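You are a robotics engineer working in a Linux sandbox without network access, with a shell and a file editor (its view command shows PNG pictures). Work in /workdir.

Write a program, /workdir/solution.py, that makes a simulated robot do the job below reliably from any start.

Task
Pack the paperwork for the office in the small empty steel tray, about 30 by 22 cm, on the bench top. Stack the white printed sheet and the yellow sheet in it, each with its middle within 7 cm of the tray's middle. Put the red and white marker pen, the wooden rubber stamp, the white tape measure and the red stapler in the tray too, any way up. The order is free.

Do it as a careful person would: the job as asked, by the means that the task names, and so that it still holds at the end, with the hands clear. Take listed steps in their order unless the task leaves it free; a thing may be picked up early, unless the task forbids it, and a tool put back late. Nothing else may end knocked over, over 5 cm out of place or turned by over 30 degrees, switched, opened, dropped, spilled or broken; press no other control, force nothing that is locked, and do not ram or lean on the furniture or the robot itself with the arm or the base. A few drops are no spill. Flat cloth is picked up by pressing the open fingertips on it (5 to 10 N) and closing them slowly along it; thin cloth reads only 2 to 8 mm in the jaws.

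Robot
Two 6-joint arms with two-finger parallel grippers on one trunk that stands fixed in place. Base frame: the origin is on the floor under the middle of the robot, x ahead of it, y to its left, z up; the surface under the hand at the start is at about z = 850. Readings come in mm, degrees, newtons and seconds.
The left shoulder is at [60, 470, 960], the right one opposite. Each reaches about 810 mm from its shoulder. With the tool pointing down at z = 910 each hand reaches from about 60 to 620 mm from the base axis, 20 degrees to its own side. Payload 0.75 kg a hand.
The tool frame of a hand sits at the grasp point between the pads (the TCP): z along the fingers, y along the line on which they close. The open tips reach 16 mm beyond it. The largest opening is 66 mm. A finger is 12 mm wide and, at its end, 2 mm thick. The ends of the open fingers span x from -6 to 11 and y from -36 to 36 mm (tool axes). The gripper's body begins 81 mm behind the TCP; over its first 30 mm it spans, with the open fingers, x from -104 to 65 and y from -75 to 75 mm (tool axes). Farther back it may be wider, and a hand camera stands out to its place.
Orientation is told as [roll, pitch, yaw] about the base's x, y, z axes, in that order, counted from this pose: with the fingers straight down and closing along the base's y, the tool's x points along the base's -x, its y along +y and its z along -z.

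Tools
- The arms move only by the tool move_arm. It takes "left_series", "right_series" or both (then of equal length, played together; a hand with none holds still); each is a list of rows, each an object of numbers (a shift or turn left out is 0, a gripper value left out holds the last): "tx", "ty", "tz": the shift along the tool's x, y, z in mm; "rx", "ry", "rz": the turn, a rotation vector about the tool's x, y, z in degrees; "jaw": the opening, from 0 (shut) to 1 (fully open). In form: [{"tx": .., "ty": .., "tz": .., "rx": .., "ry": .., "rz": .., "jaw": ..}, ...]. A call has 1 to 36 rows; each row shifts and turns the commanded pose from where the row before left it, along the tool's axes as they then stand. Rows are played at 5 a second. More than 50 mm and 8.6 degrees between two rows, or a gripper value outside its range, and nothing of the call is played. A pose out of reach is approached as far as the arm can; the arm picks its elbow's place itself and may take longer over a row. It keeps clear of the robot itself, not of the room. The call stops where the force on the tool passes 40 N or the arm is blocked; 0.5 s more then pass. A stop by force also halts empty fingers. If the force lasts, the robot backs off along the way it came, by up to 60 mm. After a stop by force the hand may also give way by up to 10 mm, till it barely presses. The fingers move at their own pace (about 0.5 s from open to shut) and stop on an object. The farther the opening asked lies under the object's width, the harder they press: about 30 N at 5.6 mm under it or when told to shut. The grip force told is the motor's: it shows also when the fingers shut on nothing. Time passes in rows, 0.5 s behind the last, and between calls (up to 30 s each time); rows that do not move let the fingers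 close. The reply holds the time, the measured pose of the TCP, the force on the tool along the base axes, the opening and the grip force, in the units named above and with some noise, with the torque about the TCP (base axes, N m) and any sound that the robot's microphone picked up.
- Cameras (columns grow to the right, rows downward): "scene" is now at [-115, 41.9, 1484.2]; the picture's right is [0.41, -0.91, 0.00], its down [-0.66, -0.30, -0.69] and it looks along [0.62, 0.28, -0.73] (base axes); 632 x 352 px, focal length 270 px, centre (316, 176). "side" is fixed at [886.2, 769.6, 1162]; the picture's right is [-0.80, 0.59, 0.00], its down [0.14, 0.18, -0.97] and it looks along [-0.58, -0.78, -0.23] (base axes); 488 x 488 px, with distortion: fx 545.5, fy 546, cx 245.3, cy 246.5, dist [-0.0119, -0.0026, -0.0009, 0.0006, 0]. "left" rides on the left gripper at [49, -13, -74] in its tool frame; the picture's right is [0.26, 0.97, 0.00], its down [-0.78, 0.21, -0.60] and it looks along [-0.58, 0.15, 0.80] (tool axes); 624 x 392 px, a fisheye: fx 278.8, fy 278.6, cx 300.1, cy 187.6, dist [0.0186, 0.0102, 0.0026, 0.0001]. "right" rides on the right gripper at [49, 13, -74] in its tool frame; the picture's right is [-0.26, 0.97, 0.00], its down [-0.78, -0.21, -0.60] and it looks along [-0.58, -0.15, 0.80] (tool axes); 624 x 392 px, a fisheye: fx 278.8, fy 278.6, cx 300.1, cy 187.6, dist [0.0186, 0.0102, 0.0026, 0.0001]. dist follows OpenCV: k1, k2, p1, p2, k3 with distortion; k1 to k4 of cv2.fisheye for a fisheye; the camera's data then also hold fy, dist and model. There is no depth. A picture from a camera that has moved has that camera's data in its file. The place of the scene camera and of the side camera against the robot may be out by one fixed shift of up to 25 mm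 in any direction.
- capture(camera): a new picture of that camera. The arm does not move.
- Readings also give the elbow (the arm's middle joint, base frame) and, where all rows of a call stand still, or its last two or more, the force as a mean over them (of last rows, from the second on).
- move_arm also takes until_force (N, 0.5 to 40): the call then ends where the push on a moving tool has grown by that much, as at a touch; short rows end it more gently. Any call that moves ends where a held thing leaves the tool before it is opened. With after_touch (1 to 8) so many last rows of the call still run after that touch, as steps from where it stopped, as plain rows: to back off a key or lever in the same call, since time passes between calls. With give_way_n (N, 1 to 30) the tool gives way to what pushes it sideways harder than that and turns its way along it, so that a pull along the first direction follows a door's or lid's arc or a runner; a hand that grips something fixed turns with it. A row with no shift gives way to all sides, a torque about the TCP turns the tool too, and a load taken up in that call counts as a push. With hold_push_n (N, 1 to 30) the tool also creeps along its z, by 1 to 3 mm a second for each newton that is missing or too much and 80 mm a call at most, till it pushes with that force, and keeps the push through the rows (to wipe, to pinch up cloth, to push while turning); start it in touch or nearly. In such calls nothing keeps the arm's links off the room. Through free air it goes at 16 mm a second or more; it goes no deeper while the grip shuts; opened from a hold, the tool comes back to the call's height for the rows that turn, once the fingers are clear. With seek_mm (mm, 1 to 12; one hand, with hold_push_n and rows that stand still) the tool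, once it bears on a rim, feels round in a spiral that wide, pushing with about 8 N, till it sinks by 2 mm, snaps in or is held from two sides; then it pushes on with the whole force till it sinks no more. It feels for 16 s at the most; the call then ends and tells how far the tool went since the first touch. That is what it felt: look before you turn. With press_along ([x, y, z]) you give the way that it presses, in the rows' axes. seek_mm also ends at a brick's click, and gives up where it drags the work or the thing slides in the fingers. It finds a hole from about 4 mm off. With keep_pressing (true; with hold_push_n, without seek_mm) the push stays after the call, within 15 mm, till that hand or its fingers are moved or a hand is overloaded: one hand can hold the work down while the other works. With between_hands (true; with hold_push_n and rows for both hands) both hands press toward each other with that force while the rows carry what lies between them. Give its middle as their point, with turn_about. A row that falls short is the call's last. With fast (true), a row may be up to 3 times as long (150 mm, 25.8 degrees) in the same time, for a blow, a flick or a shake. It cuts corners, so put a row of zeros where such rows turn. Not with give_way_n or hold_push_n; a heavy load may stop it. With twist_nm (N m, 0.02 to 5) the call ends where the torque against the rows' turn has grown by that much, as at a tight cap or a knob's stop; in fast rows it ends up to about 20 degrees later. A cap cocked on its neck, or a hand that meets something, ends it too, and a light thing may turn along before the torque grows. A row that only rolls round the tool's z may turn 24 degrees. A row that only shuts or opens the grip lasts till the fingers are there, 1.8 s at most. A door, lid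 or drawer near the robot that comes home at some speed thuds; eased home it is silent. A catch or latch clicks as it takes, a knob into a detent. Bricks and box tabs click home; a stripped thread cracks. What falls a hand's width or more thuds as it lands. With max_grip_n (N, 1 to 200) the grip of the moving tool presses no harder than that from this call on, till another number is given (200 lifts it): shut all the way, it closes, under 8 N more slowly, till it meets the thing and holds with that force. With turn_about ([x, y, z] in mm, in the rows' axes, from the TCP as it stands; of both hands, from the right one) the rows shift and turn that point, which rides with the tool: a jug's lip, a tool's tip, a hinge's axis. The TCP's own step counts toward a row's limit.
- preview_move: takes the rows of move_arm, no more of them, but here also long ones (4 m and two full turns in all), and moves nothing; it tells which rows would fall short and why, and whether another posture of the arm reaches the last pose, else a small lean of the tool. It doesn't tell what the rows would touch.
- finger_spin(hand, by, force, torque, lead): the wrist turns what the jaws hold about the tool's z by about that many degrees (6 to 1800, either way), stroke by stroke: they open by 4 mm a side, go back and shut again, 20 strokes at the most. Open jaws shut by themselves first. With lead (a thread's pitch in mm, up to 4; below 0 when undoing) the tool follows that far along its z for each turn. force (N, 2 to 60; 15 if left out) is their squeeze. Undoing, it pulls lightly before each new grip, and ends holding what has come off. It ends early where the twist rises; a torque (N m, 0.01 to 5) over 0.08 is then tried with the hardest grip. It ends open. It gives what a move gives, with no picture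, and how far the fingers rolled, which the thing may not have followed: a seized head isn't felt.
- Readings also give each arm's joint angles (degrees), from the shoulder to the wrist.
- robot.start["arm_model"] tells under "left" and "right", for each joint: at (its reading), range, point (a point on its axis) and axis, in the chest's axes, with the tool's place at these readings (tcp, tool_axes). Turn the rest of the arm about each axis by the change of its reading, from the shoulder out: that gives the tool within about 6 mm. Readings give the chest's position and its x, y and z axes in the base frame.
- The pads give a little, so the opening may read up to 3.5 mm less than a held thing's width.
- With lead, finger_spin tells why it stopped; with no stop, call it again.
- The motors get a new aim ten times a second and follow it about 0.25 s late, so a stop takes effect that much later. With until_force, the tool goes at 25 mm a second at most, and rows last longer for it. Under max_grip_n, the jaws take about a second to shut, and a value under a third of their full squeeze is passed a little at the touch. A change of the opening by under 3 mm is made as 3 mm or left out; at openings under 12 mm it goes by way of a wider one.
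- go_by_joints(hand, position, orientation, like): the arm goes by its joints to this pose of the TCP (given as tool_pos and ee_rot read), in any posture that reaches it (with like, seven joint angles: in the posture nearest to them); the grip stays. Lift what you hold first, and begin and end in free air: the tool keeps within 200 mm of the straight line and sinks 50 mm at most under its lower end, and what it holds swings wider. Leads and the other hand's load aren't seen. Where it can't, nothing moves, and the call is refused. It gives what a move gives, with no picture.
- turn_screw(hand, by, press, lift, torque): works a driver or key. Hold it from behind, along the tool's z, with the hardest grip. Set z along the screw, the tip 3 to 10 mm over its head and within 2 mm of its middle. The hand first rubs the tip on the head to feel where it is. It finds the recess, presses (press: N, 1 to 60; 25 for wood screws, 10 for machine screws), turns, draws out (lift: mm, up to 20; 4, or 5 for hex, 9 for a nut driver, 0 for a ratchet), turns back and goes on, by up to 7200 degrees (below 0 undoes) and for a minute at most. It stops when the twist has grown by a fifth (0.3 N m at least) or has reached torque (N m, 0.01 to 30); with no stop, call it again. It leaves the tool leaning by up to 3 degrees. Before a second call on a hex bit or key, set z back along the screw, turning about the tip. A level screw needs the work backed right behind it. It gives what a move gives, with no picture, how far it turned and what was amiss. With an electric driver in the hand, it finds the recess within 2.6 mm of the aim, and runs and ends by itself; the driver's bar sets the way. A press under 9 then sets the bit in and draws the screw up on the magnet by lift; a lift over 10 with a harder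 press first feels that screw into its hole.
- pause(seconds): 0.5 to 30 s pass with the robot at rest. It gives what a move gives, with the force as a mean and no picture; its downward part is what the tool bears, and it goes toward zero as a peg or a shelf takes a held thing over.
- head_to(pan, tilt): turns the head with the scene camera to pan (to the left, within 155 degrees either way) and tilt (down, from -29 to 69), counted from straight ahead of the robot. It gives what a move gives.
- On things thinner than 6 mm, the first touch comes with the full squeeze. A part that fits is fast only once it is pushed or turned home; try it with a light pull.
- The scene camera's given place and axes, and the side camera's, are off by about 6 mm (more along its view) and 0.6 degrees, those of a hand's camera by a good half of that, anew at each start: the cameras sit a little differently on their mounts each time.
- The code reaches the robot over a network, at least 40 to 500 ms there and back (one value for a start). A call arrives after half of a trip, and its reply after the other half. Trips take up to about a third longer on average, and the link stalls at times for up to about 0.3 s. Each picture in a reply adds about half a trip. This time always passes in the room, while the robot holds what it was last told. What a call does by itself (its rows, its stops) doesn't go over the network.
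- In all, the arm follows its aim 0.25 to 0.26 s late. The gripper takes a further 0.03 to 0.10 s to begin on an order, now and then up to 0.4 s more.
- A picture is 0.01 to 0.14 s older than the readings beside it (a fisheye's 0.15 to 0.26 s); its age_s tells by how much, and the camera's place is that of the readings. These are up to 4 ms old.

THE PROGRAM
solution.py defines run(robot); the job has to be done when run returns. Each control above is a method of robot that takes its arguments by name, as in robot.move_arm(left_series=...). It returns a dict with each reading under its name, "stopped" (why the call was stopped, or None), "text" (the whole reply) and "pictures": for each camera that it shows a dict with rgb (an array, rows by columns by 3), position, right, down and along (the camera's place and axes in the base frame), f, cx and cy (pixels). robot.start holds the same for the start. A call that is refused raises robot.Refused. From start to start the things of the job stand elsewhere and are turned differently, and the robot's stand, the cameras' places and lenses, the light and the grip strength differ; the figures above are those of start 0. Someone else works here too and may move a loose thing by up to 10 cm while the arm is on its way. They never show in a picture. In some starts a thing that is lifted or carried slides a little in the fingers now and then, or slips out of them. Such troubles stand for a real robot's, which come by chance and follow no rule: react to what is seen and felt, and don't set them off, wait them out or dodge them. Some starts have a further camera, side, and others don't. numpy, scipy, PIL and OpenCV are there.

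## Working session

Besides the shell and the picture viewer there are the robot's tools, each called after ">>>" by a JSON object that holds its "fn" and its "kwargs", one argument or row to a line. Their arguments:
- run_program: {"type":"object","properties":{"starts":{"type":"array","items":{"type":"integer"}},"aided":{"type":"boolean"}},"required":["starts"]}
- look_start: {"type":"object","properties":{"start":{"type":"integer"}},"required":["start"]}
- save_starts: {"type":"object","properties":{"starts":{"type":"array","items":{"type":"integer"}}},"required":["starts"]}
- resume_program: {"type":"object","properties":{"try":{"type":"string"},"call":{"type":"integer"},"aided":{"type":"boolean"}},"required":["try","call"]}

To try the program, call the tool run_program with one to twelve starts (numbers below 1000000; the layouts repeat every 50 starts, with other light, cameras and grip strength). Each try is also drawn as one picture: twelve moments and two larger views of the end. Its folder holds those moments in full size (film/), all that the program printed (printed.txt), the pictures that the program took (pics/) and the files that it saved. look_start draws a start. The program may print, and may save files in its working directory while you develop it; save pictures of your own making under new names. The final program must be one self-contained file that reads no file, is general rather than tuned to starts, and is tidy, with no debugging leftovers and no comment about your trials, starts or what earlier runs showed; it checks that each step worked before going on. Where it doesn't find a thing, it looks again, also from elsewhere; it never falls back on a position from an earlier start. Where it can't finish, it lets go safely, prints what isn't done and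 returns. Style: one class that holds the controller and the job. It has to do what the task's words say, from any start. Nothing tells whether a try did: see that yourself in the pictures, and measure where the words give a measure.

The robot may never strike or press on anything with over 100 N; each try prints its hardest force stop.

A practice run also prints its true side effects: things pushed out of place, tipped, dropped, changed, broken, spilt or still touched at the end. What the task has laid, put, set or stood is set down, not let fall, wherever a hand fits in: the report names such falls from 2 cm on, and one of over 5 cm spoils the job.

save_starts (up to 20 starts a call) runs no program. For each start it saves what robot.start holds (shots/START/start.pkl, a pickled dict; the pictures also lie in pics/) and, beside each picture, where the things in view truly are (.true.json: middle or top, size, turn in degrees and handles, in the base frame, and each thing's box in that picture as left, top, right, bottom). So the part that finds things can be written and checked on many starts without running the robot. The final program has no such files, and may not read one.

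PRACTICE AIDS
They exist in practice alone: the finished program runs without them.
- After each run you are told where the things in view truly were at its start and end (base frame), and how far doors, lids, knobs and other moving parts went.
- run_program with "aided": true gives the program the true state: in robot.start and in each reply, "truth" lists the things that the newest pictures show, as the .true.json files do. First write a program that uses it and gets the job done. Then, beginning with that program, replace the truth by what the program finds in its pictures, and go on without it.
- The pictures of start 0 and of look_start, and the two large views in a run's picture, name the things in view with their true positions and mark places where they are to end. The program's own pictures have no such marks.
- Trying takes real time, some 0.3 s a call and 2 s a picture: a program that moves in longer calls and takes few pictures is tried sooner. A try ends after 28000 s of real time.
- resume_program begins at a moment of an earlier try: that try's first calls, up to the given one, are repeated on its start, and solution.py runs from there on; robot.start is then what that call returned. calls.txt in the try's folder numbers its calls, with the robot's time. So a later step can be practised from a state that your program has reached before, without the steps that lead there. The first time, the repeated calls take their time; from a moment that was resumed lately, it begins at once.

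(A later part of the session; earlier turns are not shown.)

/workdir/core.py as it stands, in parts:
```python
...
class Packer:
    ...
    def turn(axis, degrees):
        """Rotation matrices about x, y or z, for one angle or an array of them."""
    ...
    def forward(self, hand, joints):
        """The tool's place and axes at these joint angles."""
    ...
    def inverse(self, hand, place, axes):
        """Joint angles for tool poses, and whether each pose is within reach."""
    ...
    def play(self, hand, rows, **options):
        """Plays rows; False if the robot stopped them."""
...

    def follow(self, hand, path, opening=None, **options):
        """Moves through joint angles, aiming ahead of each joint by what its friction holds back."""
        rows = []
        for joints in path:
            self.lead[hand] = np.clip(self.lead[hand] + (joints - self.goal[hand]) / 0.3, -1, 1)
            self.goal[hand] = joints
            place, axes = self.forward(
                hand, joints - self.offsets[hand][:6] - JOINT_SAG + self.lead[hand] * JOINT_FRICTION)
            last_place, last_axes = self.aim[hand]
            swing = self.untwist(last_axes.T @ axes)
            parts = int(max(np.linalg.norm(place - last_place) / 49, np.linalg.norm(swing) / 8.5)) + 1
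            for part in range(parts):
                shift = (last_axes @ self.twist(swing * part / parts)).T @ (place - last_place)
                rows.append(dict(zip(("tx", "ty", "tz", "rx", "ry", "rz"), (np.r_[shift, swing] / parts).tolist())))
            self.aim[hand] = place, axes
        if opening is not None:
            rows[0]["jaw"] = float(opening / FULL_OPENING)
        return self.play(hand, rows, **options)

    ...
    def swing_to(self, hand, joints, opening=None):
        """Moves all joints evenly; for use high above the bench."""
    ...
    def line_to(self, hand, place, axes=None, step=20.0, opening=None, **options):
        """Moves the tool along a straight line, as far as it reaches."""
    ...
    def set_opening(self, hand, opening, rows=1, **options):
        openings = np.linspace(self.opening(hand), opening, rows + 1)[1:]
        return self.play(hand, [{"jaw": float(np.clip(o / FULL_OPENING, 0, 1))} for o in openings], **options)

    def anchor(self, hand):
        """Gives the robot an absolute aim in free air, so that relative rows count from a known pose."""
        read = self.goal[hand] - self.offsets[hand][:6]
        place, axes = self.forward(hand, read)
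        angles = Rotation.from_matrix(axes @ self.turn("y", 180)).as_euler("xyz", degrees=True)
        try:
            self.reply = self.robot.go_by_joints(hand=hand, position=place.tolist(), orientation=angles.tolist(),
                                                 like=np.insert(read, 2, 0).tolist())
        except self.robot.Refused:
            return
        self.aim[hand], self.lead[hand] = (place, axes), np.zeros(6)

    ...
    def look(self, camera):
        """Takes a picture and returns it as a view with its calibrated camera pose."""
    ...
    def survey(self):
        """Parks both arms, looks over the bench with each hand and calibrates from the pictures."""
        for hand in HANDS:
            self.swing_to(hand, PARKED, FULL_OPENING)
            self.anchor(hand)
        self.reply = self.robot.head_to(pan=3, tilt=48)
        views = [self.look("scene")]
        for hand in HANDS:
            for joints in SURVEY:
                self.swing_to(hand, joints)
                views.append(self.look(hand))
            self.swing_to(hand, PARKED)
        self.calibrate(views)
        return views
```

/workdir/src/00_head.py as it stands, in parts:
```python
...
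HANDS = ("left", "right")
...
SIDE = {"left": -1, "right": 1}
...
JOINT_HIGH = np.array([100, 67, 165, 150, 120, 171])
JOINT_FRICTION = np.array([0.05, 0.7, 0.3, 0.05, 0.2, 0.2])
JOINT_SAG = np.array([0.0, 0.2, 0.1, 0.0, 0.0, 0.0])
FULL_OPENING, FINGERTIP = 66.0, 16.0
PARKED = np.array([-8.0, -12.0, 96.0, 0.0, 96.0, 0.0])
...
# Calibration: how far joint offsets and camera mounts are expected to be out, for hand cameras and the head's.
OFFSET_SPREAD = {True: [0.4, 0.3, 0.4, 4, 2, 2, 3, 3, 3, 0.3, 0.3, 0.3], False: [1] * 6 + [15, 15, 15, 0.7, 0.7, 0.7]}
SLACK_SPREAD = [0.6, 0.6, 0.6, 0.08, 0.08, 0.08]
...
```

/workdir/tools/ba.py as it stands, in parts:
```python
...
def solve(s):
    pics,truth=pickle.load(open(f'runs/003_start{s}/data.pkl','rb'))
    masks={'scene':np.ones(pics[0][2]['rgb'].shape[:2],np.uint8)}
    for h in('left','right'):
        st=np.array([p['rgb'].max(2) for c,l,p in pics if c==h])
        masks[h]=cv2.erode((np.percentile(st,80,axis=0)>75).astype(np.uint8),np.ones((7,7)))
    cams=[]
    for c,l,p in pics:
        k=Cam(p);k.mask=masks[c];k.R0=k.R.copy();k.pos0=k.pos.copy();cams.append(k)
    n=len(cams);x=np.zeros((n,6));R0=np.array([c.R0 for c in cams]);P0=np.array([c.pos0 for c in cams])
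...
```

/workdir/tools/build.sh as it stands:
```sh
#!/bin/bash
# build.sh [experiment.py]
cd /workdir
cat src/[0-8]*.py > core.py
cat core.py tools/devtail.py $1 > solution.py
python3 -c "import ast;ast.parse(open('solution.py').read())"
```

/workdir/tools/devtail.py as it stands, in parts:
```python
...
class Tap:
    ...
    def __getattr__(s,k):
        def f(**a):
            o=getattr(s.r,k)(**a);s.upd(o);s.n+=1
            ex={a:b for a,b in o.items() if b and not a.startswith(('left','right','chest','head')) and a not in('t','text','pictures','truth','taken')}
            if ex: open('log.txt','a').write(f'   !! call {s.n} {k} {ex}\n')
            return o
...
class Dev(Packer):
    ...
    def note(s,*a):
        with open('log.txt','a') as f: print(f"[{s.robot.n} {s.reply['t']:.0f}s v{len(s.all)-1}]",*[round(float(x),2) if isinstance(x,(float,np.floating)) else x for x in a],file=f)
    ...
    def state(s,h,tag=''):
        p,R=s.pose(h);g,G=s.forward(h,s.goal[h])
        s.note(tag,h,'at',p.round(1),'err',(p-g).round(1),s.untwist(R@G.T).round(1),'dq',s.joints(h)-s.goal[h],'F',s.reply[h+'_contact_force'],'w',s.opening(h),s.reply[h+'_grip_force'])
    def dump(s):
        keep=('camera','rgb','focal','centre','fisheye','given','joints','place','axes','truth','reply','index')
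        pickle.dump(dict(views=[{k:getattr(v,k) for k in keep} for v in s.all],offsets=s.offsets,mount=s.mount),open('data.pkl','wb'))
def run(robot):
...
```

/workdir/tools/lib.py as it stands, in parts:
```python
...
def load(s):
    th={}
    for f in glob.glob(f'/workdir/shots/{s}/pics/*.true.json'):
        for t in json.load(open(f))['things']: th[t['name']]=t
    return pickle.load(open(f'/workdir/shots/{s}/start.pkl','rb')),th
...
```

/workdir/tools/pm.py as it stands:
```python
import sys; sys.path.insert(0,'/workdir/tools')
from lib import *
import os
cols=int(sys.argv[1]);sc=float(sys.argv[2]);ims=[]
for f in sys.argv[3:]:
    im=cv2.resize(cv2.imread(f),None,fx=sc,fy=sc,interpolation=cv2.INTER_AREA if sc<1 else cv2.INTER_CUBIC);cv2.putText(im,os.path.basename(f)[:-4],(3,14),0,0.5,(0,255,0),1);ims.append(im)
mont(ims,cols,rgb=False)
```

>>> {"fn": "run_program", "kwargs": {
  "starts": [7],
  "aided": true
}}

```text
start 7: the program ran to its end; ended at 168 s after 92 calls; force stops 1, the hardest at 40 N; side effects: none; picture: runs/004_start7/film.png
truly, at the start (base frame, mm): cube test sheet middle [360.0, -90.0, 850.0], its own corners [[443.0, 8.0, 850.0], [295.0, 21.0, 850.0], [277.0, -188.0, 850.0], [425.0, -201.0, 850.0]], 100% lying open; sample tray middle [390.0, 150.0, 872.0], turned 0.0 degrees; delivery note middle [360.0, 390.0, 850.0], its own corners [[421.0, 503.0, 850.0], [274.0, 485.0, 850.0], [299.0, 277.0, 850.0], [446.0, 295.0, 850.0]], 100% lying open; marker pen middle [451.0, -326.0, 859.0], turned 125.0 degrees; rubber stamp middle [335.0, -269.0, 889.0], turned -64.0 degrees; stapler middle [591.0, -237.0, 866.0], turned 74.0 degrees; tape measure middle [541.0, 350.0, 883.0], turned 75.0 degrees;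 stapler arm middle [591.0, -236.0, 891.0], turned to -0.0 degrees (shut 0.0, open 9.0); rebound hammer plunger middle [650.0, 268.0, 875.0], slid to -0.0 (shut 0.0, open 60.0); mould oil pot middle [680.0, 130.0, 872.0], turned -90.0 degrees
truly, at the end (base frame, mm): cube test sheet middle [357.0, -95.0, 850.0], its own corners [[437.0, 5.0, 850.0], [290.0, 14.0, 850.0], [276.0, -195.0, 850.0], [424.0, -205.0, 850.0]], 100% lying open; sample tray middle [390.0, 150.0, 872.0], turned 0.0 degrees; delivery note middle [373.0, 392.0, 857.0], its own corners [[432.0, 499.0, 858.0], [289.0, 485.0, 853.0], [318.0, 279.0, 850.0], [461.0, 308.0, 852.0]], 93% lying open; marker pen middle [451.0, -326.0, 859.0], turned 125.0 degrees; rubber stamp middle [335.0, -269.0, 889.0], turned -64.0 degrees; stapler middle [591.0, -237.0, 866.0], turned 74.0 degrees; tape measure middle [541.0, 350.0, 883.0], turned 75.0 degrees; probe thermometer middle [290.0, -670.0, 860.0], turned -90.0 degrees; mould of fresh concrete middle [590.0, -550.0, 906.0], turned -90.0 degrees; cover meter middle [400.0, -731.0, 893.0], turned -90.0 degrees; mould of fresh concrete middle [590.0, -720.0, 906.0], turned -90.0 degrees; rebound hammer middle [650.0, 420.0, 877.0], turned -90.0 degrees; duster middle [365.0, 815.0, 863.0], its own corners [[426.0, 887.0, 852.0], [437.0, 812.0, 856.0], [282.0, 773.0, 851.0], [316.0, 868.0, 851.0]], 36% lying open; bench scale tare button middle [694.0, -410.0, 914.0], slid to -0.0 (shut 0.0, open 2.0); stapler arm middle [591.0, -236.0, 891.0], turned to -0.0 degrees (shut 0.0, open 9.0); concrete cube middle [350.0, -900.0, 900.0], turned -90.0 degrees
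truly, parts that move: stapler arm turns from 0 (shut) to 9 (open) degrees: -0 at the start, -0 to -0 on the way, -0 at the end; rebound hammer plunger slides from 0 (shut) to 60 (open) mm: -0 at the start, -0 to -0 on the way, -0 at the end; bench scale tare button slides from 0 (shut) to 2 (open) mm: -0 at the start, -0 to -0 on the way, -0 at the end; ultrasonic pulse tester sliding probe slides from 0 (shut) to 46 (open) mm: 0 at the start, 0 to 0 on the way, 0 at the end; ultrasonic pulse tester power switch turns from 0 (shut) to 60 (open) degrees: 0 at the start, 0 to 0 on the way, 0 at the end; ultrasonic pulse tester pulse button slides from 0 (shut) to 4 (open) mm: -0 at the start, -0 to -0 on the way, -0 at the end; cube height gauge jaw slides from 0 (shut) to 80 (open) mm: 0.3 at the start, 0.3 to 0.3 on the way, 0.3 at the end; tag printer lid turns from 0 (shut) to 85 (open) degrees: -0 at the start, -0 to -0 on the way, -0 at the end
```

```bash
cd /workdir; sed "s/'own_corners'.*'lies/'lies/" runs/004_start7/log.txt | cut -c1-420; python3 tools/pm.py 3 1 runs/004_start7/pics/0[1-9]*_side.png
```

```text
[1 0s v-1] every row is in reach
[2 0s v-1] left hand would fall short: row 1, 2 (row 1: the arm is stretched; short by 149.0 mm and 0.0 degrees; no clear posture reaches the last pose from here)
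   !! call 48 move_arm {'stopped': 'stopped in row 8 (right hand): the force on the tool passed its limit at 40 N (the readings are from after the stop); the commanded pose is now the measured one', 'stops so far': '1, the hardest at 40 N', 'stopped in row 8 (right hand)': 'the force on the tool passed its limit at 40 N (the readings are from after the stop); the commanded pose is now the measured one'}
   !! call 50 move_arm {'stops so far': '1, the hardest at 40 N'}
[50 84s v20] calibrated 3378 0.36 {'left': array([ 0.91,  0.06, -0.16, -3.68,  2.65, -0.16, -3.07,  1.82, -1.49, -0.17, -0.2 , -0.11]), 'right': array([-1.68, -0.13, -0.06,  5.4 ,  1.44, -0.37, -0.77,  0.84, -0.64,  0.07, -0.06, -0.05]), 'scene': array([ 0.  ,  0.  ,  0.  ,  0.  ,  0.  ,  0.  , -3.79,  4.32, 11.7 , -0.39, -0.29,  0.25])} [0.41 0.66 0.56 0.09 0.1  0.09]
[50 84s v20] cpu 5.58
   !! call 51 move_arm {'stops so far': '1, the hardest at 40 N'}
[51 93s v20] hover right at [360.3 -90.  981.4] err [0.3 0.  1.4] [ 0.2 -0.3 -0.5] dq [ 0.01 -0.24  0.11 -0.1  -0.22  0.5 ] F [-12.4, -17.4, -4.7] w 44.0 0.1
   !! call 53 move_arm {'stops so far': '1, the hardest at 40 N'}
[53 96s v21] near right at [361.6 -86.1 884.4] err [1.6 3.9 4.4] [ 0.8 -0.8 -0.4] dq [ 0.21 -0.29 -0.38 -0.2  -0.47  0.7 ] F [3.5, 4.2, 6.3] w 44.0 0.0
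   !! call 54 move_arm {'stops so far': '1, the hardest at 40 N'}
[54 98s v21] touch right at [361.9 -86.2 868.4] err [1.9 3.8 4.4] [ 0.7 -0.9 -0.5] dq [ 0.21 -0.3  -0.37 -0.3  -0.47  0.8 ] F [3.8, 3.7, 6.1] w 44.0 0.1
   !! call 55 move_arm {'stops so far': '1, the hardest at 40 N'}
[55 100s v21] push right at [362.5 -85.5 867.5] err [2.5 4.5 3.5] [ 0.9 -1.  -0.5] dq [ 0.21 -0.2  -0.37 -0.3  -0.77  0.8 ] F [-3.3, -3.7, 11.4] w 44.3 0.8
   !! call 57 move_arm {'stops so far': '1, the hardest at 40 N'}
[57 108s v22] shut right at [364.4 -85.2 867.6] err [4.4 4.8 3.6] [ 1.3 -1.2 -0.1] dq [ 0.01 -0.2  -0.37 -0.2  -1.17  0.2 ] F [3.3, 4.3, 11.6] w 0.0 2.1
[59 108s v24] {'name': 'cube test sheet', 'centre': [363.0, -68.0, 851.0], 'corners': [[442.0, 34.0, 850.0], [295.0, 40.0, 850.0], [284.0, -169.0, 850.0], [432.0, -176.0, 850.0]], 'top_z': 855.0, 'lies_open': 1.0}
   !! call 60 move_arm {'stops so far': '1, the hardest at 40 N'}
[60 111s v24] up right at [361.8 -90.  988.2] err [  1.8   0.  -11.8] [-0.2 -0.1 -0.4] dq [-0.09  0.48  1.49 -0.2  -1.81  0.3 ] F [-1.2, -3.5, -10.4] w 0.0 0.2
[62 111s v26] {'name': 'cube test sheet', 'centre': [361.0, -71.0, 850.0], 'corners': [[441.0, 30.0, 850.0], [294.0, 39.0, 850.0], [281.0, -171.0, 850.0], [429.0, -180.0, 850.0]], 'top_z': 851.0, 'lies_open': 1.0}
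   !! call 63 move_arm {'stops so far': '1, the hardest at 40 N'}
[63 116s v26] down right at [364.5 -85.2 867.5] err [4.5 4.8 3.5] [ 0.8 -0.8 -0.2] dq [ 0.01  0.2  -1.07 -0.2  -0.27  0.3 ] F [8.7, 11.2, 16.5] w 0.0 0.5
[65 116s v28] {'name': 'cube test sheet', 'centre': [362.0, -70.0, 850.0], 'corners': [[442.0, 31.0, 850.0], [294.0, 39.0, 850.0], [282.0, -170.0, 850.0], [429.0, -179.0, 850.0]], 'top_z': 851.0, 'lies_open': 1.0}
   !! call 66 move_arm {'stops so far': '1, the hardest at 40 N'}
[66 118s v28] push right at [364.5 -85.2 867.5] err [4.5 4.8 3.5] [ 0.8 -0.8 -0.2] dq [ 0.01  0.2  -1.07 -0.2  -0.27  0.3 ] F [6.8, 9.5, 10.3] w 0.0 0.1
   !! call 67 move_arm {'stops so far': '1, the hardest at 40 N'}
[67 121s v28] open right at [363.4 -82.2 867.6] err [3.4 7.8 3.6] [ 1.4 -0.9 -0.1] dq [ 0.21  0.2  -1.07  0.1  -0.77  0.3 ] F [8.4, 13.7, 13.1] w 49.8 0.0
   !! call 68 move_arm {'stops so far': '1, the hardest at 40 N'}
[68 124s v28] up right at [360.1 -89.4 991.6] err [ 0.1  0.6 -8.4] [-0.3  0.  -0.1] dq [ 0.11  0.38  0.99 -0.2  -1.11  0.2 ] F [-2.2, -1.9, -9.7] w 50.4 0.1
[70 124s v30] {'name': 'cube test sheet', 'centre': [357.0, -95.0, 850.0], 'corners': [[437.0, 5.0, 850.0], [290.0, 14.0, 850.0], [276.0, -195.0, 850.0], [424.0, -205.0, 850.0]], 'top_z': 851.0, 'lies_open': 1.0}
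   !! call 71 move_arm {'stops so far': '1, the hardest at 40 N'}
   !! call 72 move_arm {'stops so far': '1, the hardest at 40 N'}
[72 132s v30] hover left at [363.4 392.3 973.3] err [ 3.4  2.3 -6.7] [0.4 1.1 0.3] dq [-0.52  1.6  -0.41 -0.08 -0.04 -0.17] F [-2.1, 1.9, 4.3] w 44.0 0.0
   !! call 74 move_arm {'stops so far': '1, the hardest at 40 N'}
[74 135s v31] near left at [362.  390.9 873.9] err [ 2.   0.9 -6.1] [ 0.2  1.  -0.1] dq [-0.32  1.62 -0.66  0.12  0.09 -0.47] F [1.1, -1.3, 7.1] w 44.0 0.1
   !! call 75 move_arm {'stops so far': '1, the hardest at 40 N'}
[75 137s v31] touch left at [365.  390.7 867.2] err [5.  0.7 3.2] [-0.1 -0.  -0.3] dq [-0.42  0.3  -1.18  0.12  0.84 -0.77] F [-1.8, 0.0, 30.0] w 43.6 0.0
   !! call 76 move_arm {'stops so far': '1, the hardest at 40 N'}
[76 139s v31] push left at [363.9 391.  867.6] err [3.9 1.  3.6] [0.2 0.3 0.1] dq [-0.32  0.3  -1.28 -0.08  1.34 -0.17] F [-0.1, -0.5, 15.2] w 43.8 0.0
   !! call 78 move_arm {'stops so far': '1, the hardest at 40 N'}
[78 147s v32] shut left at [364.3 390.9 867.6] err [4.3 0.9 3.6] [-0.   0.3 -0.3] dq [-0.42  0.3  -1.28  0.12  1.24 -0.77] F [-5.7, -0.3, 10.0] w 1.6 13.6
[80 147s v34] {'name': 'delivery note', 'centre': [365.0, 390.0, 856.0], 'corners': [[452.0, 312.0, 851.0], [424.0, 491.0, 850.0], [283.0, 478.0, 850.0], [311.0, 282.0, 853.0]], 'top_z': 877.0, 'lies_open': 0.83}
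   !! call 81 move_arm {'stops so far': '1, the hardest at 40 N'}
[81 151s v34] up left at [363.6 391.9 995.9] err [ 3.6  1.9 -4.1] [0.4 1.7 0.1] dq [-0.52  1.86 -1.19  0.02  1.08 -0.47] F [3.2, -0.1, -8.3] w 1.6 14.1
[83 151s v36] {'name': 'delivery note', 'centre': [367.0, 390.0, 971.0], 'corners': [[445.0, 310.0, 954.0], [414.0, 493.0, 956.0], [295.0, 482.0, 944.0], [322.0, 281.0, 948.0]], 'top_z': 997.0, 'lies_open': 0.74}
   !! call 84 move_arm {'stops so far': '1, the hardest at 40 N'}
[84 155s v36] down left at [363.1 391.2 867.4] err [3.1 1.2 3.4] [0.3 0.7 0.1] dq [-0.32  0.4  -1.38 -0.08  1.74 -0.17] F [4.2, 0.0, 18.5] w 1.6 13.3
[86 155s v38] {'name': 'delivery note', 'centre': [365.0, 390.0, 857.0], 'corners': [[454.0, 317.0, 850.0], [427.0, 488.0, 850.0], [281.0, 477.0, 856.0], [313.0, 281.0, 858.0]], 'top_z': 878.0, 'lies_open': 0.83}
   !! call 87 move_arm {'stops so far': '1, the hardest at 40 N'}
[87 158s v38] push left at [362.8 391.3 867.4] err [2.8 1.3 3.4] [ 0.3  0.8 -0. ] dq [-0.32  0.4  -1.38 -0.08  1.84 -0.27] F [5.2, -1.6, 12.9] w 1.6 14.1
   !! call 88 move_arm {'stops so far': '1, the hardest at 40 N'}
[88 161s v38] open left at [362.8 391.3 867.4] err [2.8 1.3 3.4] [ 0.3  0.8 -0. ] dq [-0.32  0.4  -1.38 -0.08  1.84 -0.27] F [4.8, -2.4, 13.1] w 49.9 0.1
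   !! call 89 move_arm {'stops so far': '1, the hardest at 40 N'}
[89 164s v38] up left at [363.5 392.3 999. ] err [ 3.5  2.3 -1. ] [ 0.5  1.8 -0.1] dq [-0.52  1.76 -1.69 -0.08  1.78 -0.57] F [3.0, 0.0, -9.0] w 50.5 0.1
[91 164s v40] {'name': 'delivery note', 'centre': [373.0, 392.0, 857.0], 'corners': [[461.0, 308.0, 852.0], [432.0, 499.0, 858.0], [289.0, 485.0, 853.0], [318.0, 279.0, 850.0]], 'top_z': 874.0, 'lies_open': 0.93}
   !! call 92 move_arm {'stops so far': '1, the hardest at 40 N'}
```

```bash
cd /workdir; ls runs/004_start7/pics/*.png | tail -12 | xargs -n1 basename | tr '\n' ' '; python3 tools/pm.py 4 0.75 $(ls runs/004_start7/pics/*_side.png | tail -4) $(ls runs/004_start7/pics/*_left.png | tail -4)
```

```text
085_right.png 086_side.png 090_left.png 094_left.png 097_left.png 098_side.png 100_left.png 101_side.png 104_left.png 105_side.png 110_left.png 111_side.png 
```

View /workdir/view/m.png

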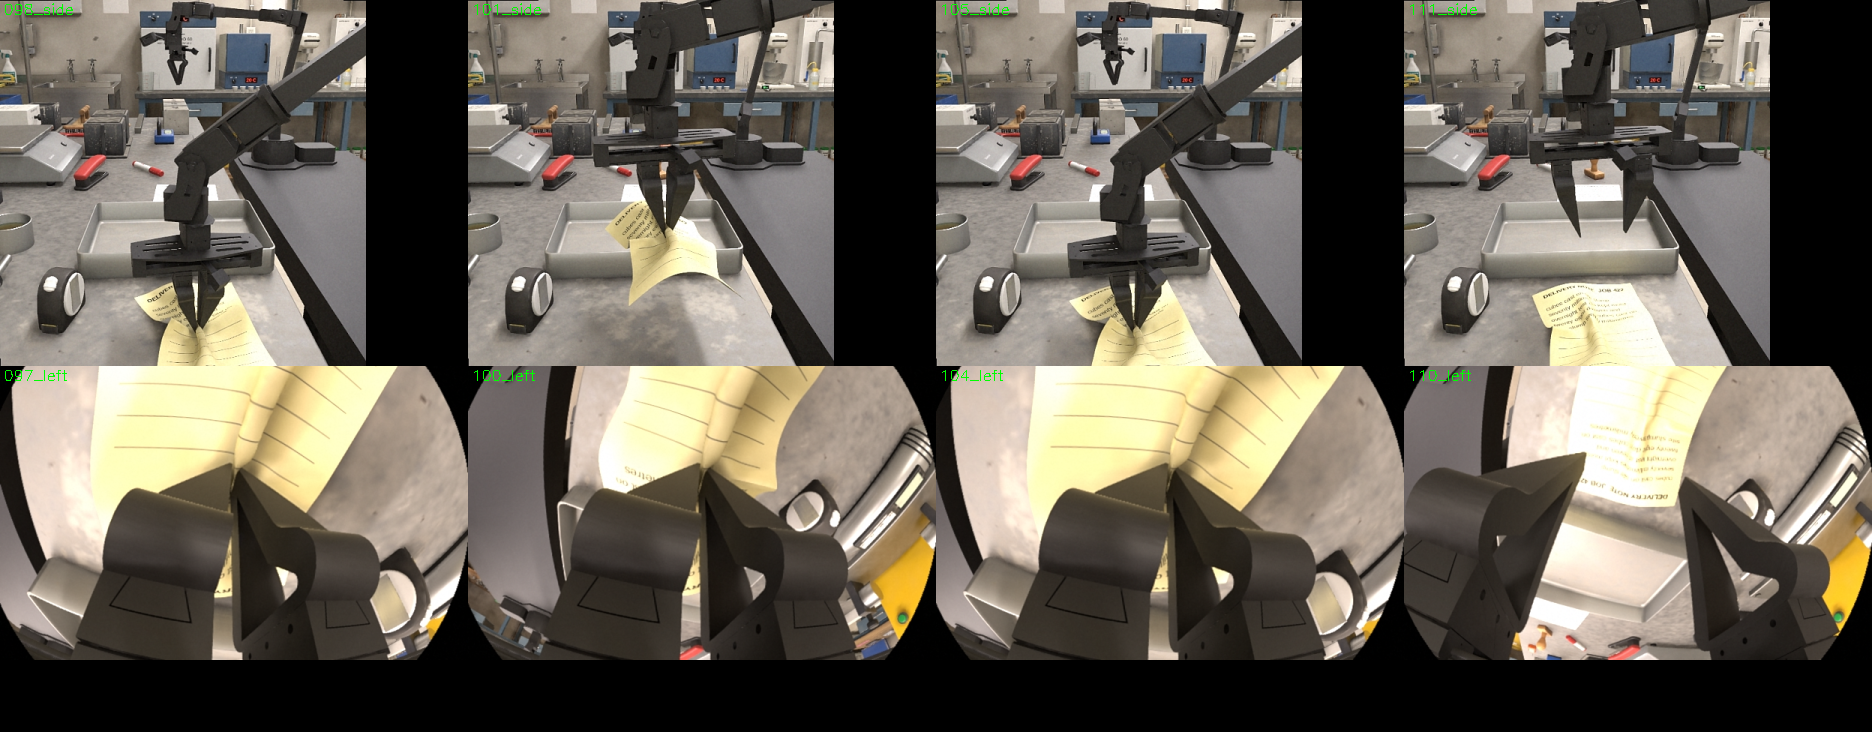

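```bash
cd /workdir; cat > tools/ed.py <<'E'
def sub(f,a,b,n=1):
    f='/workdir/'+f;s=open(f).read();assert s.count(a)>=1,(f,a);assert n==0 or s.count(a)==n,(s.count(a),a);open(f,'w').write(s.replace(a,b))
def between(f,a,b,new):
    f='/workdir/'+f;s=open(f).read();i=s.index(a);j=len(s) if b is None else s.index(b,i+1);open(f,'w').write(s[:i]+new+s[j:])
E
cd tools; python3 - <<'E'
from ed import *
between('src/10_motion.py','    def anchor',None,'')
sub('src/20_camera.py','            self.anchor(hand)\n','')
sub('src/00_head.py','[0.05, 0.7, 0.3, 0.05, 0.2, 0.2]','[0.1, 0.85, 0.7, 0.1, 0.5, 0.3]')
sub('src/00_head.py','[0.4, 0.3, 0.4, 4, 2','[1, 0.3, 0.4, 4, 2')
sub('src/00_head.py','JOINT_SAG = np.array([0.0, 0.2, 0.1, 0.0, 0.0, 0.0])\n','')
between('src/10_motion.py','    def follow','            last_place','''    def aim_for(self, hand, joints):
        """The pose to command for these joint angles: ahead of each joint by what its friction holds back."""
        return self.forward(hand, joints - self.offsets[hand][:6] + self.lead[hand] * JOINT_FRICTION)

    def take_up_lag(self, hand):
        """In free air: counts from where the arm really is, so that the next move makes up for its lag."""
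        self.goal[hand] = self.joints(hand)
        self.aim[hand] = self.aim_for(hand, self.goal[hand])

    def follow(self, hand, path, opening=None, **options):
        """Moves through a list of joint angles."""
        rows = []
        for joints in path:
            self.lead[hand] = np.clip(self.lead[hand] + (joints - self.goal[hand]) / 0.3, -1, 1)
            self.goal[hand] = joints
            place, axes = self.aim_for(hand, joints)
''')
sub('tools/devtail.py',"'taken')","'taken','stops so far') and not a.startswith('stopped ')")
sub('tools/devtail.py',"    def dump(s):","""    def known(s):
        key=str(s.robot.start['left_tool_pos'])+str(s.robot.start['right_tool_pos'])
        k=CACHE.get(key)
        if k: s.offsets={c:np.array(v) for c,v in k[1].items()}
        else: s.survey()
        s.offsets['side']=np.zeros(12)
        for h in HANDS:
            s.take_up_lag(h);s.swing_to(h,PARKED);s.take_up_lag(h)
        return k and k[0]
    def dump(s):""")
sub('tools/devtail.py',"offsets=s.offsets,","key=str(s.robot.start['left_tool_pos'])+str(s.robot.start['right_tool_pos']),offsets=s.offsets,")
sub('tools/build.sh','core.py tools/devtail.py','core.py tools/cache.py tools/devtail.py')
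E
cd ..; echo "CACHE={}" > tools/cache.py
cat > tools/mkcache.py <<'E'
import pickle,sys,re
exec(open('/workdir/tools/cache.py').read())
for r in sys.argv[1:]:
    d=pickle.load(open(r+'/data.pkl','rb'))
    CACHE[d['key']]=(int(re.findall(r'start(\d+)',r)[0]),{k:v.round(2).tolist() for k,v in d['offsets'].items() if k!='side'})
open('/workdir/tools/cache.py','w').write('CACHE='+repr(CACHE)+'\n')
E
cat > /tmp/e.py <<'E'
def sheet(d,name):
    t=d.truth[name];return t['centre'],t['top_z'],t['lies_open'],[c[2] for c in t['corners']]
def pinch(d,h,name,across,off,op,shut,F):
        T=d.truth[name];k=np.array(T['own_corners']);e=k[1]-k[0]
        yaw=(np.degrees(np.arctan2(e[1],e[0]))+90)%180-90
        c=np.array(T['centre'])+d.turn('z',yaw)@[off[0],-SIDE[h]*off[1],0];c[2]=850
        R=d.turn('z',yaw+across*SIDE[h])@d.turn('y',180)
        d.note('=====',h,across,off,op,shut,F)
        def go(z,step,tag,free=True):
            d.line_to(h,c+[0,0,z],R,step=step);d.state(h,tag)
            if free: d.take_up_lag(h)
        d.swing_to(h,d.inverse(h,c+[0,0,130],R)[0],op);d.take_up_lag(h)
        go(60,15,'near');go(30,8,'near');go(16,5,'touch',False)
        d.play(h,[{}]*6,hold_push_n=F);d.state(h,'push')
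        d.set_opening(h,shut,8,hold_push_n=F);d.state(h,'shut');d.look(h);d.note(sheet(d,name))
        go(170,12,'up');d.play(h,[{'ty':25}]*3+[{'ty':-25}]*3);d.look('side');d.note(sheet(d,name))
        go(40,12,'down');go(19,5,'down')
        d.set_opening(h,66,4)
        d.line_to(h,c+[0,0,150],step=15);d.look(h);d.look('side');d.note(sheet(d,name))
        d.swing_to(h,PARKED)
def experiment(d):
    d.known()
    x=round(d.robot.start['left_tool_pos'][0])
    if x==280:
      for h in HANDS:
        for el in (50,40,32,26):
            for step in (10,30):
                q=np.array([20,62-el*.7,el,0,60,0.]);p,R=d.forward(h,q);b=p-[100,0,0]
                d.swing_to(h,d.inverse(h,b,R)[0]);d.take_up_lag(h)
                d.line_to(h,p,step=step);f=d.reply[h+'_contact_force'];d.line_to(h,p-[8,0,0],step=step);d.note(h,el,step,f,d.reply[h+'_contact_force']);d.line_to(h,b,step=step)
        d.swing_to(h,PARKED)
    V={280:[(0,(0,0),66,14,8),(0,(0,0),66,7,8)],357:[(0,(0,0),66,22,8),(0,(-55,0),66,0,8)]}[x]
    pinch(d,'right','cube test sheet',*V[0]);pinch(d,'left','delivery note',*V[1])
E
tools/build.sh /tmp/e.py
```

```text
(no output)
```

>>> {"fn": "run_program", "kwargs": {
  "starts": [1,2],
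  "aided": true
}}

```text
start 1: the program ran to its end; ended at 275 s after 148 calls; force stops 2, the hardest at 40 N; side effects: none; picture: runs/005_start1/film.png
truly, at the start (base frame, mm): cube test sheet middle [360.0, -40.0, 850.0], its own corners [[443.0, 58.0, 850.0], [295.0, 71.0, 850.0], [277.0, -138.0, 850.0], [425.0, -151.0, 850.0]], 100% lying open; sample tray middle [390.0, 200.0, 872.0], turned 0.0 degrees; delivery note middle [360.0, 440.0, 850.0], its own corners [[421.0, 553.0, 850.0], [274.0, 535.0, 850.0], [299.0, 327.0, 850.0], [446.0, 345.0, 850.0]], 100% lying open; marker pen middle [416.0, -230.0, 859.0], turned -136.0 degrees; rubber stamp middle [287.0, -229.0, 889.0], turned 79.0 degrees; stapler middle [607.0, -15.0, 866.0], turned -90.0 degrees; tape measure middle [552.0, 370.0, 883.0], turned 42.0 degrees; stapler arm middle [607.0, -17.0, 891.0], turned to -0.0 degrees (shut 0.0, open 9.0)
truly, at the end (base frame, mm): cube test sheet middle [359.0, -64.0, 852.0], its own corners [[440.0, 32.0, 850.0], [292.0, 42.0, 850.0], [278.0, -157.0, 850.0], [425.0, -169.0, 851.0]], 99% lying open; sample tray middle [390.0, 200.0, 872.0], turned 0.0 degrees; delivery note middle [360.0, 442.0, 854.0], its own corners [[423.0, 539.0, 850.0], [276.0, 521.0, 850.0], [296.0, 345.0, 850.0], [443.0, 362.0, 850.0]], 87% lying open; marker pen middle [416.0, -230.0, 859.0], turned -136.0 degrees; rubber stamp middle [287.0, -229.0, 889.0], turned 79.0 degrees; stapler middle [607.0, -15.0, 866.0], turned -90.0 degrees; tape measure middle [552.0, 370.0, 883.0], turned 42.0 degrees; probe thermometer middle [290.0, -620.0, 860.0], turned -90.0 degrees; cover meter middle [400.0, -681.0, 893.0], turned -90.0 degrees;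 mould of fresh concrete middle [590.0, -500.0, 906.0], turned -90.0 degrees; mould of fresh concrete middle [590.0, -670.0, 906.0], turned -90.0 degrees; rebound hammer middle [650.0, 470.0, 877.0], turned -90.0 degrees; concrete cube middle [350.0, -850.0, 900.0], turned -90.0 degrees; rebound hammer plunger middle [650.0, 317.0, 875.0], slid to -0.0 (shut 0.0, open 60.0); duster middle [365.0, 865.0, 863.0], its own corners [[427.0, 937.0, 852.0], [438.0, 862.0, 856.0], [282.0, 823.0, 851.0], [316.0, 918.0, 851.0]], 36% lying open
truly, parts that move: stapler arm turns from 0 (shut) to 9 (open) degrees: -0 at the start, -0 to -0 on the way, -0 at the end; rebound hammer plunger slides from 0 (shut) to 60 (open) mm: -0 at the start, -0 to -0 on the way, -0 at the end; bench scale tare button slides from 0 (shut) to 2 (open) mm: -0 at the start, -0 to -0 on the way, -0 at the end; ultrasonic pulse tester sliding probe slides from 0 (shut) to 46 (open) mm: 0 at the start, 0 to 0 on the way, 0 at the end; ultrasonic pulse tester power switch turns from 0 (shut) to 60 (open) degrees: 0 at the start, 0 to 0 on the way, 0 at the end; ultrasonic pulse tester pulse button slides from 0 (shut) to 4 (open) mm: -0 at the start, -0 to -0 on the way, -0 at the end; cube height gauge jaw slides from 0 (shut) to 80 (open) mm: 0.3 at the start, 0.3 to 0.3 on the way, 0.3 at the end; tag printer lid turns from 0 (shut) to 85 (open) degrees: -0 at the start, -0 to -0 on the way, -0 at the end

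start 2: the program ran to its end; ended at 155 s after 82 calls; force stops 0; side effects: none; picture: runs/005_start2/film.png
truly, at the start (base frame, mm): cube test sheet middle [360.0, -40.0, 850.0], its own corners [[443.0, 58.0, 850.0], [295.0, 71.0, 850.0], [277.0, -138.0, 850.0], [425.0, -151.0, 850.0]], 100% lying open; sample tray middle [390.0, 200.0, 872.0], turned 0.0 degrees; delivery note middle [360.0, 440.0, 850.0], its own corners [[421.0, 553.0, 850.0], [274.0, 535.0, 850.0], [299.0, 327.0, 850.0], [446.0, 345.0, 850.0]], 100% lying open; marker pen middle [473.0, -265.0, 859.0], turned -47.0 degrees; rubber stamp middle [289.0, -179.0, 889.0], turned -1.0 degrees; stapler middle [530.0, -99.0, 866.0], turned -174.0 degrees; tape measure middle [596.0, 212.0, 883.0], turned 100.0 degrees; stapler arm middle [529.0, -99.0, 891.0], turned to -0.0 degrees (shut 0.0, open 9.0); rebound hammer plunger middle [650.0, 318.0, 875.0], slid to -0.0 (shut 0.0, open 60.0); mould oil pot middle [680.0, 180.0, 872.0], turned -90.0 degrees; rebound hammer middle [650.0, 470.0, 877.0], turned -90.0 degrees
truly, at the end (base frame, mm): cube test sheet middle [365.0, -17.0, 850.0], its own corners [[440.0, 88.0, 850.0], [292.0, 89.0, 850.0], [290.0, -121.0, 850.0], [438.0, -122.0, 850.0]], 100% lying open; sample tray middle [390.0, 200.0, 872.0], turned 0.0 degrees; delivery note middle [358.0, 413.0, 855.0], its own corners [[422.0, 516.0, 850.0], [276.0, 496.0, 853.0], [288.0, 317.0, 850.0], [436.0, 320.0, 850.0]], 93% lying open; marker pen middle [473.0, -265.0, 859.0], turned -47.0 degrees; rubber stamp middle [289.0, -179.0, 889.0], turned -1.0 degrees; stapler middle [530.0, -99.0, 866.0], turned -174.0 degrees; tape measure middle [596.0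, 212.0, 883.0], turned 100.0 degrees; probe thermometer middle [290.0, -620.0, 860.0], turned -90.0 degrees; cover meter middle [400.0, -681.0, 893.0], turned -90.0 degrees; mould of fresh concrete middle [590.0, -500.0, 906.0], turned -90.0 degrees; mould of fresh concrete middle [590.0, -670.0, 906.0], turned -90.0 degrees; rebound hammer middle [650.0, 470.0, 877.0], turned -90.0 degrees; concrete cube middle [350.0, -850.0, 900.0], turned -90.0 degrees; bench scale tare button middle [694.0, -360.0, 914.0], slid to -0.0 (shut 0.0, open 2.0); rebound hammer plunger middle [650.0, 318.0, 875.0], slid to -0.0 (shut 0.0, open 60.0); duster middle [365.0, 865.0, 863.0], its own corners [[426.0, 937.0, 852.0], [437.0, 862.0, 856.0], [282.0, 823.0, 851.0], [316.0, 918.0, 851.0]], 36% lying open
truly, parts that move: stapler arm turns from 0 (shut) to 9 (open) degrees: -0 at the start, -0 to -0 on the way, -0 at the end; rebound hammer plunger slides from 0 (shut) to 60 (open) mm: -0 at the start, -0 to -0 on the way, -0 at the end; bench scale tare button slides from 0 (shut) to 2 (open) mm: -0 at the start, -0 to -0 on the way, -0 at the end; ultrasonic pulse tester sliding probe slides from 0 (shut) to 46 (open) mm: 0 at the start, 0 to 0 on the way, 0 at the end; ultrasonic pulse tester power switch turns from 0 (shut) to 60 (open) degrees: 0 at the start, 0 to 0 on the way, 0 at the end; ultrasonic pulse tester pulse button slides from 0 (shut) to 4 (open) mm: -0 at the start, -0 to -0 on the way, -0 at the end; cube height gauge jaw slides from 0 (shut) to 80 (open) mm: 0.3 at the start, 0.3 to 0.3 on the way, 0.3 at the end; tag printer lid turns from 0 (shut) to 85 (open) degrees: -0 at the start, -0 to -0 on the way, -0 at the end
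```

```bash
cd /workdir; cat runs/005_start*/log.txt | sed 's/ dq .*\] F/ F/' | cut -c1-200 | grep -v "near\| down"; python3 tools/pm.py 4 0.75 $(ls runs/005_start1/pics/*_side.png | tail -4) $(ls runs/005_start2/pics/*_side.png | tail -4)
```

```text
[46 76s v20] calibrated 3075 0.44 {'left': array([-0.09, -0.02,  0.03,  1.  ,  0.91,  0.66,  0.27,  1.06, -1.57, -0.28, -0.37, -0.3 ]), 'right': array([ 0.58, -0.07,  0.25, -2.76,  1.34,  1.71,  1.26,
[51 90s v20] left 50 10 [-22.2, 7.1, -11.7] [25.3, -9.1, 9.0]
[55 97s v20] left 50 30 [-22.0, 7.4, -12.1] [26.0, -8.4, 9.5]
[59 104s v20] left 40 10 [-24.2, 8.2, -11.9] [28.0, -8.8, 9.8]
[63 112s v20] left 40 30 [-24.3, 9.0, -12.6] [28.9, -9.1, 10.9]
[67 119s v20] left 32 10 [-26.3, 9.2, -12.6] [30.9, -10.8, 10.3]
[71 126s v20] left 32 30 [-21.7, 7.4, -9.1] [32.0, -11.2, 11.7]
[75 133s v20] left 26 10 [-19.0, 6.9, -7.0] [32.4, -10.2, 10.9]
[79 140s v20] left 26 30 [-25.7, 8.5, -10.6] [32.4, -11.2, 10.1]
[84 152s v20] right 50 10 [-26.5, -8.1, -14.7] [28.7, 8.9, 12.5]
[88 159s v20] right 50 30 [-25.9, -8.2, -13.0] [28.0, 8.5, 12.3]
[92 166s v20] right 40 10 [-28.0, -9.9, -14.3] [31.9, 11.4, 12.3]
[96 173s v20] right 40 30 [-29.3, -9.5, -15.5] [33.0, 10.6, 12.7]
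[100 180s v20] right 32 10 [-32.6, -9.8, -14.2] [34.8, 10.7, 12.2]
[104 188s v20] right 32 30 [-30.9, -11.1, -14.2] [37.3, 11.4, 13.5]
   !! call 108 move_arm {'stopped': 'stopped in row 3 (right hand): the force on the tool passed its limit at 40 N (the readings are from after the stop); the commanded pose is now the measured one'}
[108 195s v20] right 26 10 [-31.4, -9.4, -14.1] [23.4, 8.4, 10.7]
   !! call 112 move_arm {'stopped': 'stopped in row 3 (right hand): the force on the tool passed its limit at 40 N (the readings are from after the stop); the commanded pose is now the measured one'}
[112 203s v20] right 26 30 [-26.9, -8.1, -10.9] [24.9, 7.6, 11.8]
[114 208s v20] ===== right 0 (0, 0) 66 14 8
[118 217s v20] touch right at [360.4 -40.  867.2] err [0.4 0.  1.2] [ 0.1  0.2 -0.1] F [4.1, 5.9, 8.9] w 66.1 0.1
[119 219s v20] push right at [360.8 -39.4 867.2] err [0.8 0.6 1.2] [ 0.3  0.1 -0.1] F [4.7, 7.2, 13.8] w 66.1 0.1
[120 222s v20] shut right at [362.9 -39.7 867.2] err [2.9 0.3 1.2] [ 0.4 -0.3 -0.4] F [-0.1, -1.5, 10.5] w 14.3 1.9
[121 222s v21] ([363.0, -23.0, 852.0], 866.0, 0.95, [850.0, 850.0, 853.0, 850.0])
[122 225s v21] up right at [ 362.5  -41.2 1018.8] err [ 2.5 -1.2 -1.2] [-0.2  0.2 -0.7] F [-18.4, -26.0, -13.1] w 14.0 0.0
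[124 226s v22] ([361.0, -26.0, 852.0], 868.0, 0.98, [850.0, 850.0, 850.0, 851.0])
[130 236s v24] ([359.0, -64.0, 852.0], 865.0, 0.99, [850.0, 850.0, 850.0, 851.0])
[131 240s v24] ===== left 0 (0, 0) 66 7 8
[135 248s v24] touch left at [360.4 439.4 867.1] err [ 0.4 -0.6  1.1] [ 0.1 -0.2 -0.1] F [-0.5, -0.2, 8.1] w 66.1 0.0
[136 249s v24] push left at [361.5 439.6 867.2] err [ 1.5 -0.4  1.2] [ 0.2 -0.5 -0.1] F [-3.2, 0.6, 10.0] w 66.1 0.0
[137 253s v24] shut left at [362.  439.3 866.6] err [ 2.  -0.7  0.6] [ 0.1 -0.6 -0.1] F [-3.4, -0.5, 13.1] w 5.9 2.2
[138 253s v25] ([362.0, 440.0, 854.0], 880.0, 0.74, [850.0, 850.0, 850.0, 850.0])
[139 257s v25] up left at [ 361.2  440.2 1021.7] err [1.2 0.2 1.7] [ 0.  -0.5  0. ] F [1.4, 1.3, -8.0] w 7.3 0.0
[141 258s v26] ([360.0, 444.0, 994.0], 1041.0, 0.5, [948.0, 962.0, 961.0, 943.0])
[147 273s v28] ([360.0, 442.0, 854.0], 878.0, 0.87, [850.0, 850.0, 850.0, 850.0])
[46 79s v20] calibrated 2899 0.4 {'left': array([-0.01, -0.11, -0.04,  1.95, -2.2 ,  6.59, -1.65,  0.01,  0.19,  0.16,  0.38,  0.11]), 'right': array([ 0.08, -0.14,  0.42, -2.29,  0.48,  0.99,  0.98, 
[48 85s v20] ===== right 0 (0, 0) 66 22 8
[52 95s v20] touch right at [360.5 -39.5 869.9] err [0.5 0.5 3.9] [ 0.2 -0.1 -0.5] F [1.8, 3.7, 6.2] w 66.0 0.1
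[53 97s v20] push right at [361.5 -38.7 867.9] err [1.5 1.3 1.9] [ 0.5 -0.4 -0.8] F [5.0, 8.4, 13.8] w 66.0 0.0
[54 101s v20] shut right at [363.5 -39.  867.9] err [3.5 1.  1.9] [ 0.8 -0.7 -0.7] F [3.9, 5.2, 11.4] w 21.8 0.0
[55 101s v21] ([365.0, -18.0, 852.0], 862.0, 1.0, [850.0, 850.0, 850.0, 850.0])
[56 105s v21] up right at [ 363.   -40.7 1019.9] err [ 3.  -0.7 -0.1] [ 0.1 -0.1 -0.7] F [-17.5, -24.6, -10.4] w 22.1 0.0
[58 106s v22] ([364.0, -20.0, 850.0], 851.0, 1.0, [850.0, 850.0, 850.0, 850.0])
[64 117s v24] ([365.0, -17.0, 850.0], 851.0, 1.0, [850.0, 850.0, 850.0, 850.0])
[65 121s v24] ===== left 0 (-55, 0) 66 0 8
[69 128s v24] touch left at [306.  433.2 867.8] err [ 0.6 -0.1  1.8] [-0.3  0.1  0. ] F [-1.2, -1.2, 17.6] w 66.0 0.0
[70 130s v24] push left at [306.  433.2 867.8] err [ 0.6 -0.1  1.8] [-0.3  0.1  0. ] F [-0.3, -0.3, 16.9] w 66.0 0.1
[71 137s v24] shut left at [306.8 434.2 867.8] err [1.4 0.8 1.8] [ 0.  -0.1 -0.1] F [-0.6, 1.7, 13.7] w 6.0 3.4
[72 137s v25] ([361.0, 440.0, 856.0], 887.0, 0.79, [850.0, 850.0, 861.0, 855.0])
[73 141s v25] up left at [ 307.1  433.2 1022.9] err [ 1.7 -0.1  2.9] [-0.3  0.  -0.2] F [2.9, 0.2, -8.1] w 1.6 33.0
[75 143s v26] ([364.0, 440.0, 994.0], 1046.0, 0.49, [954.0, 967.0, 950.0, 937.0])
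[81 153s v28] ([358.0, 413.0, 855.0], 877.0, 0.93, [850.0, 850.0, 853.0, 850.0])
```

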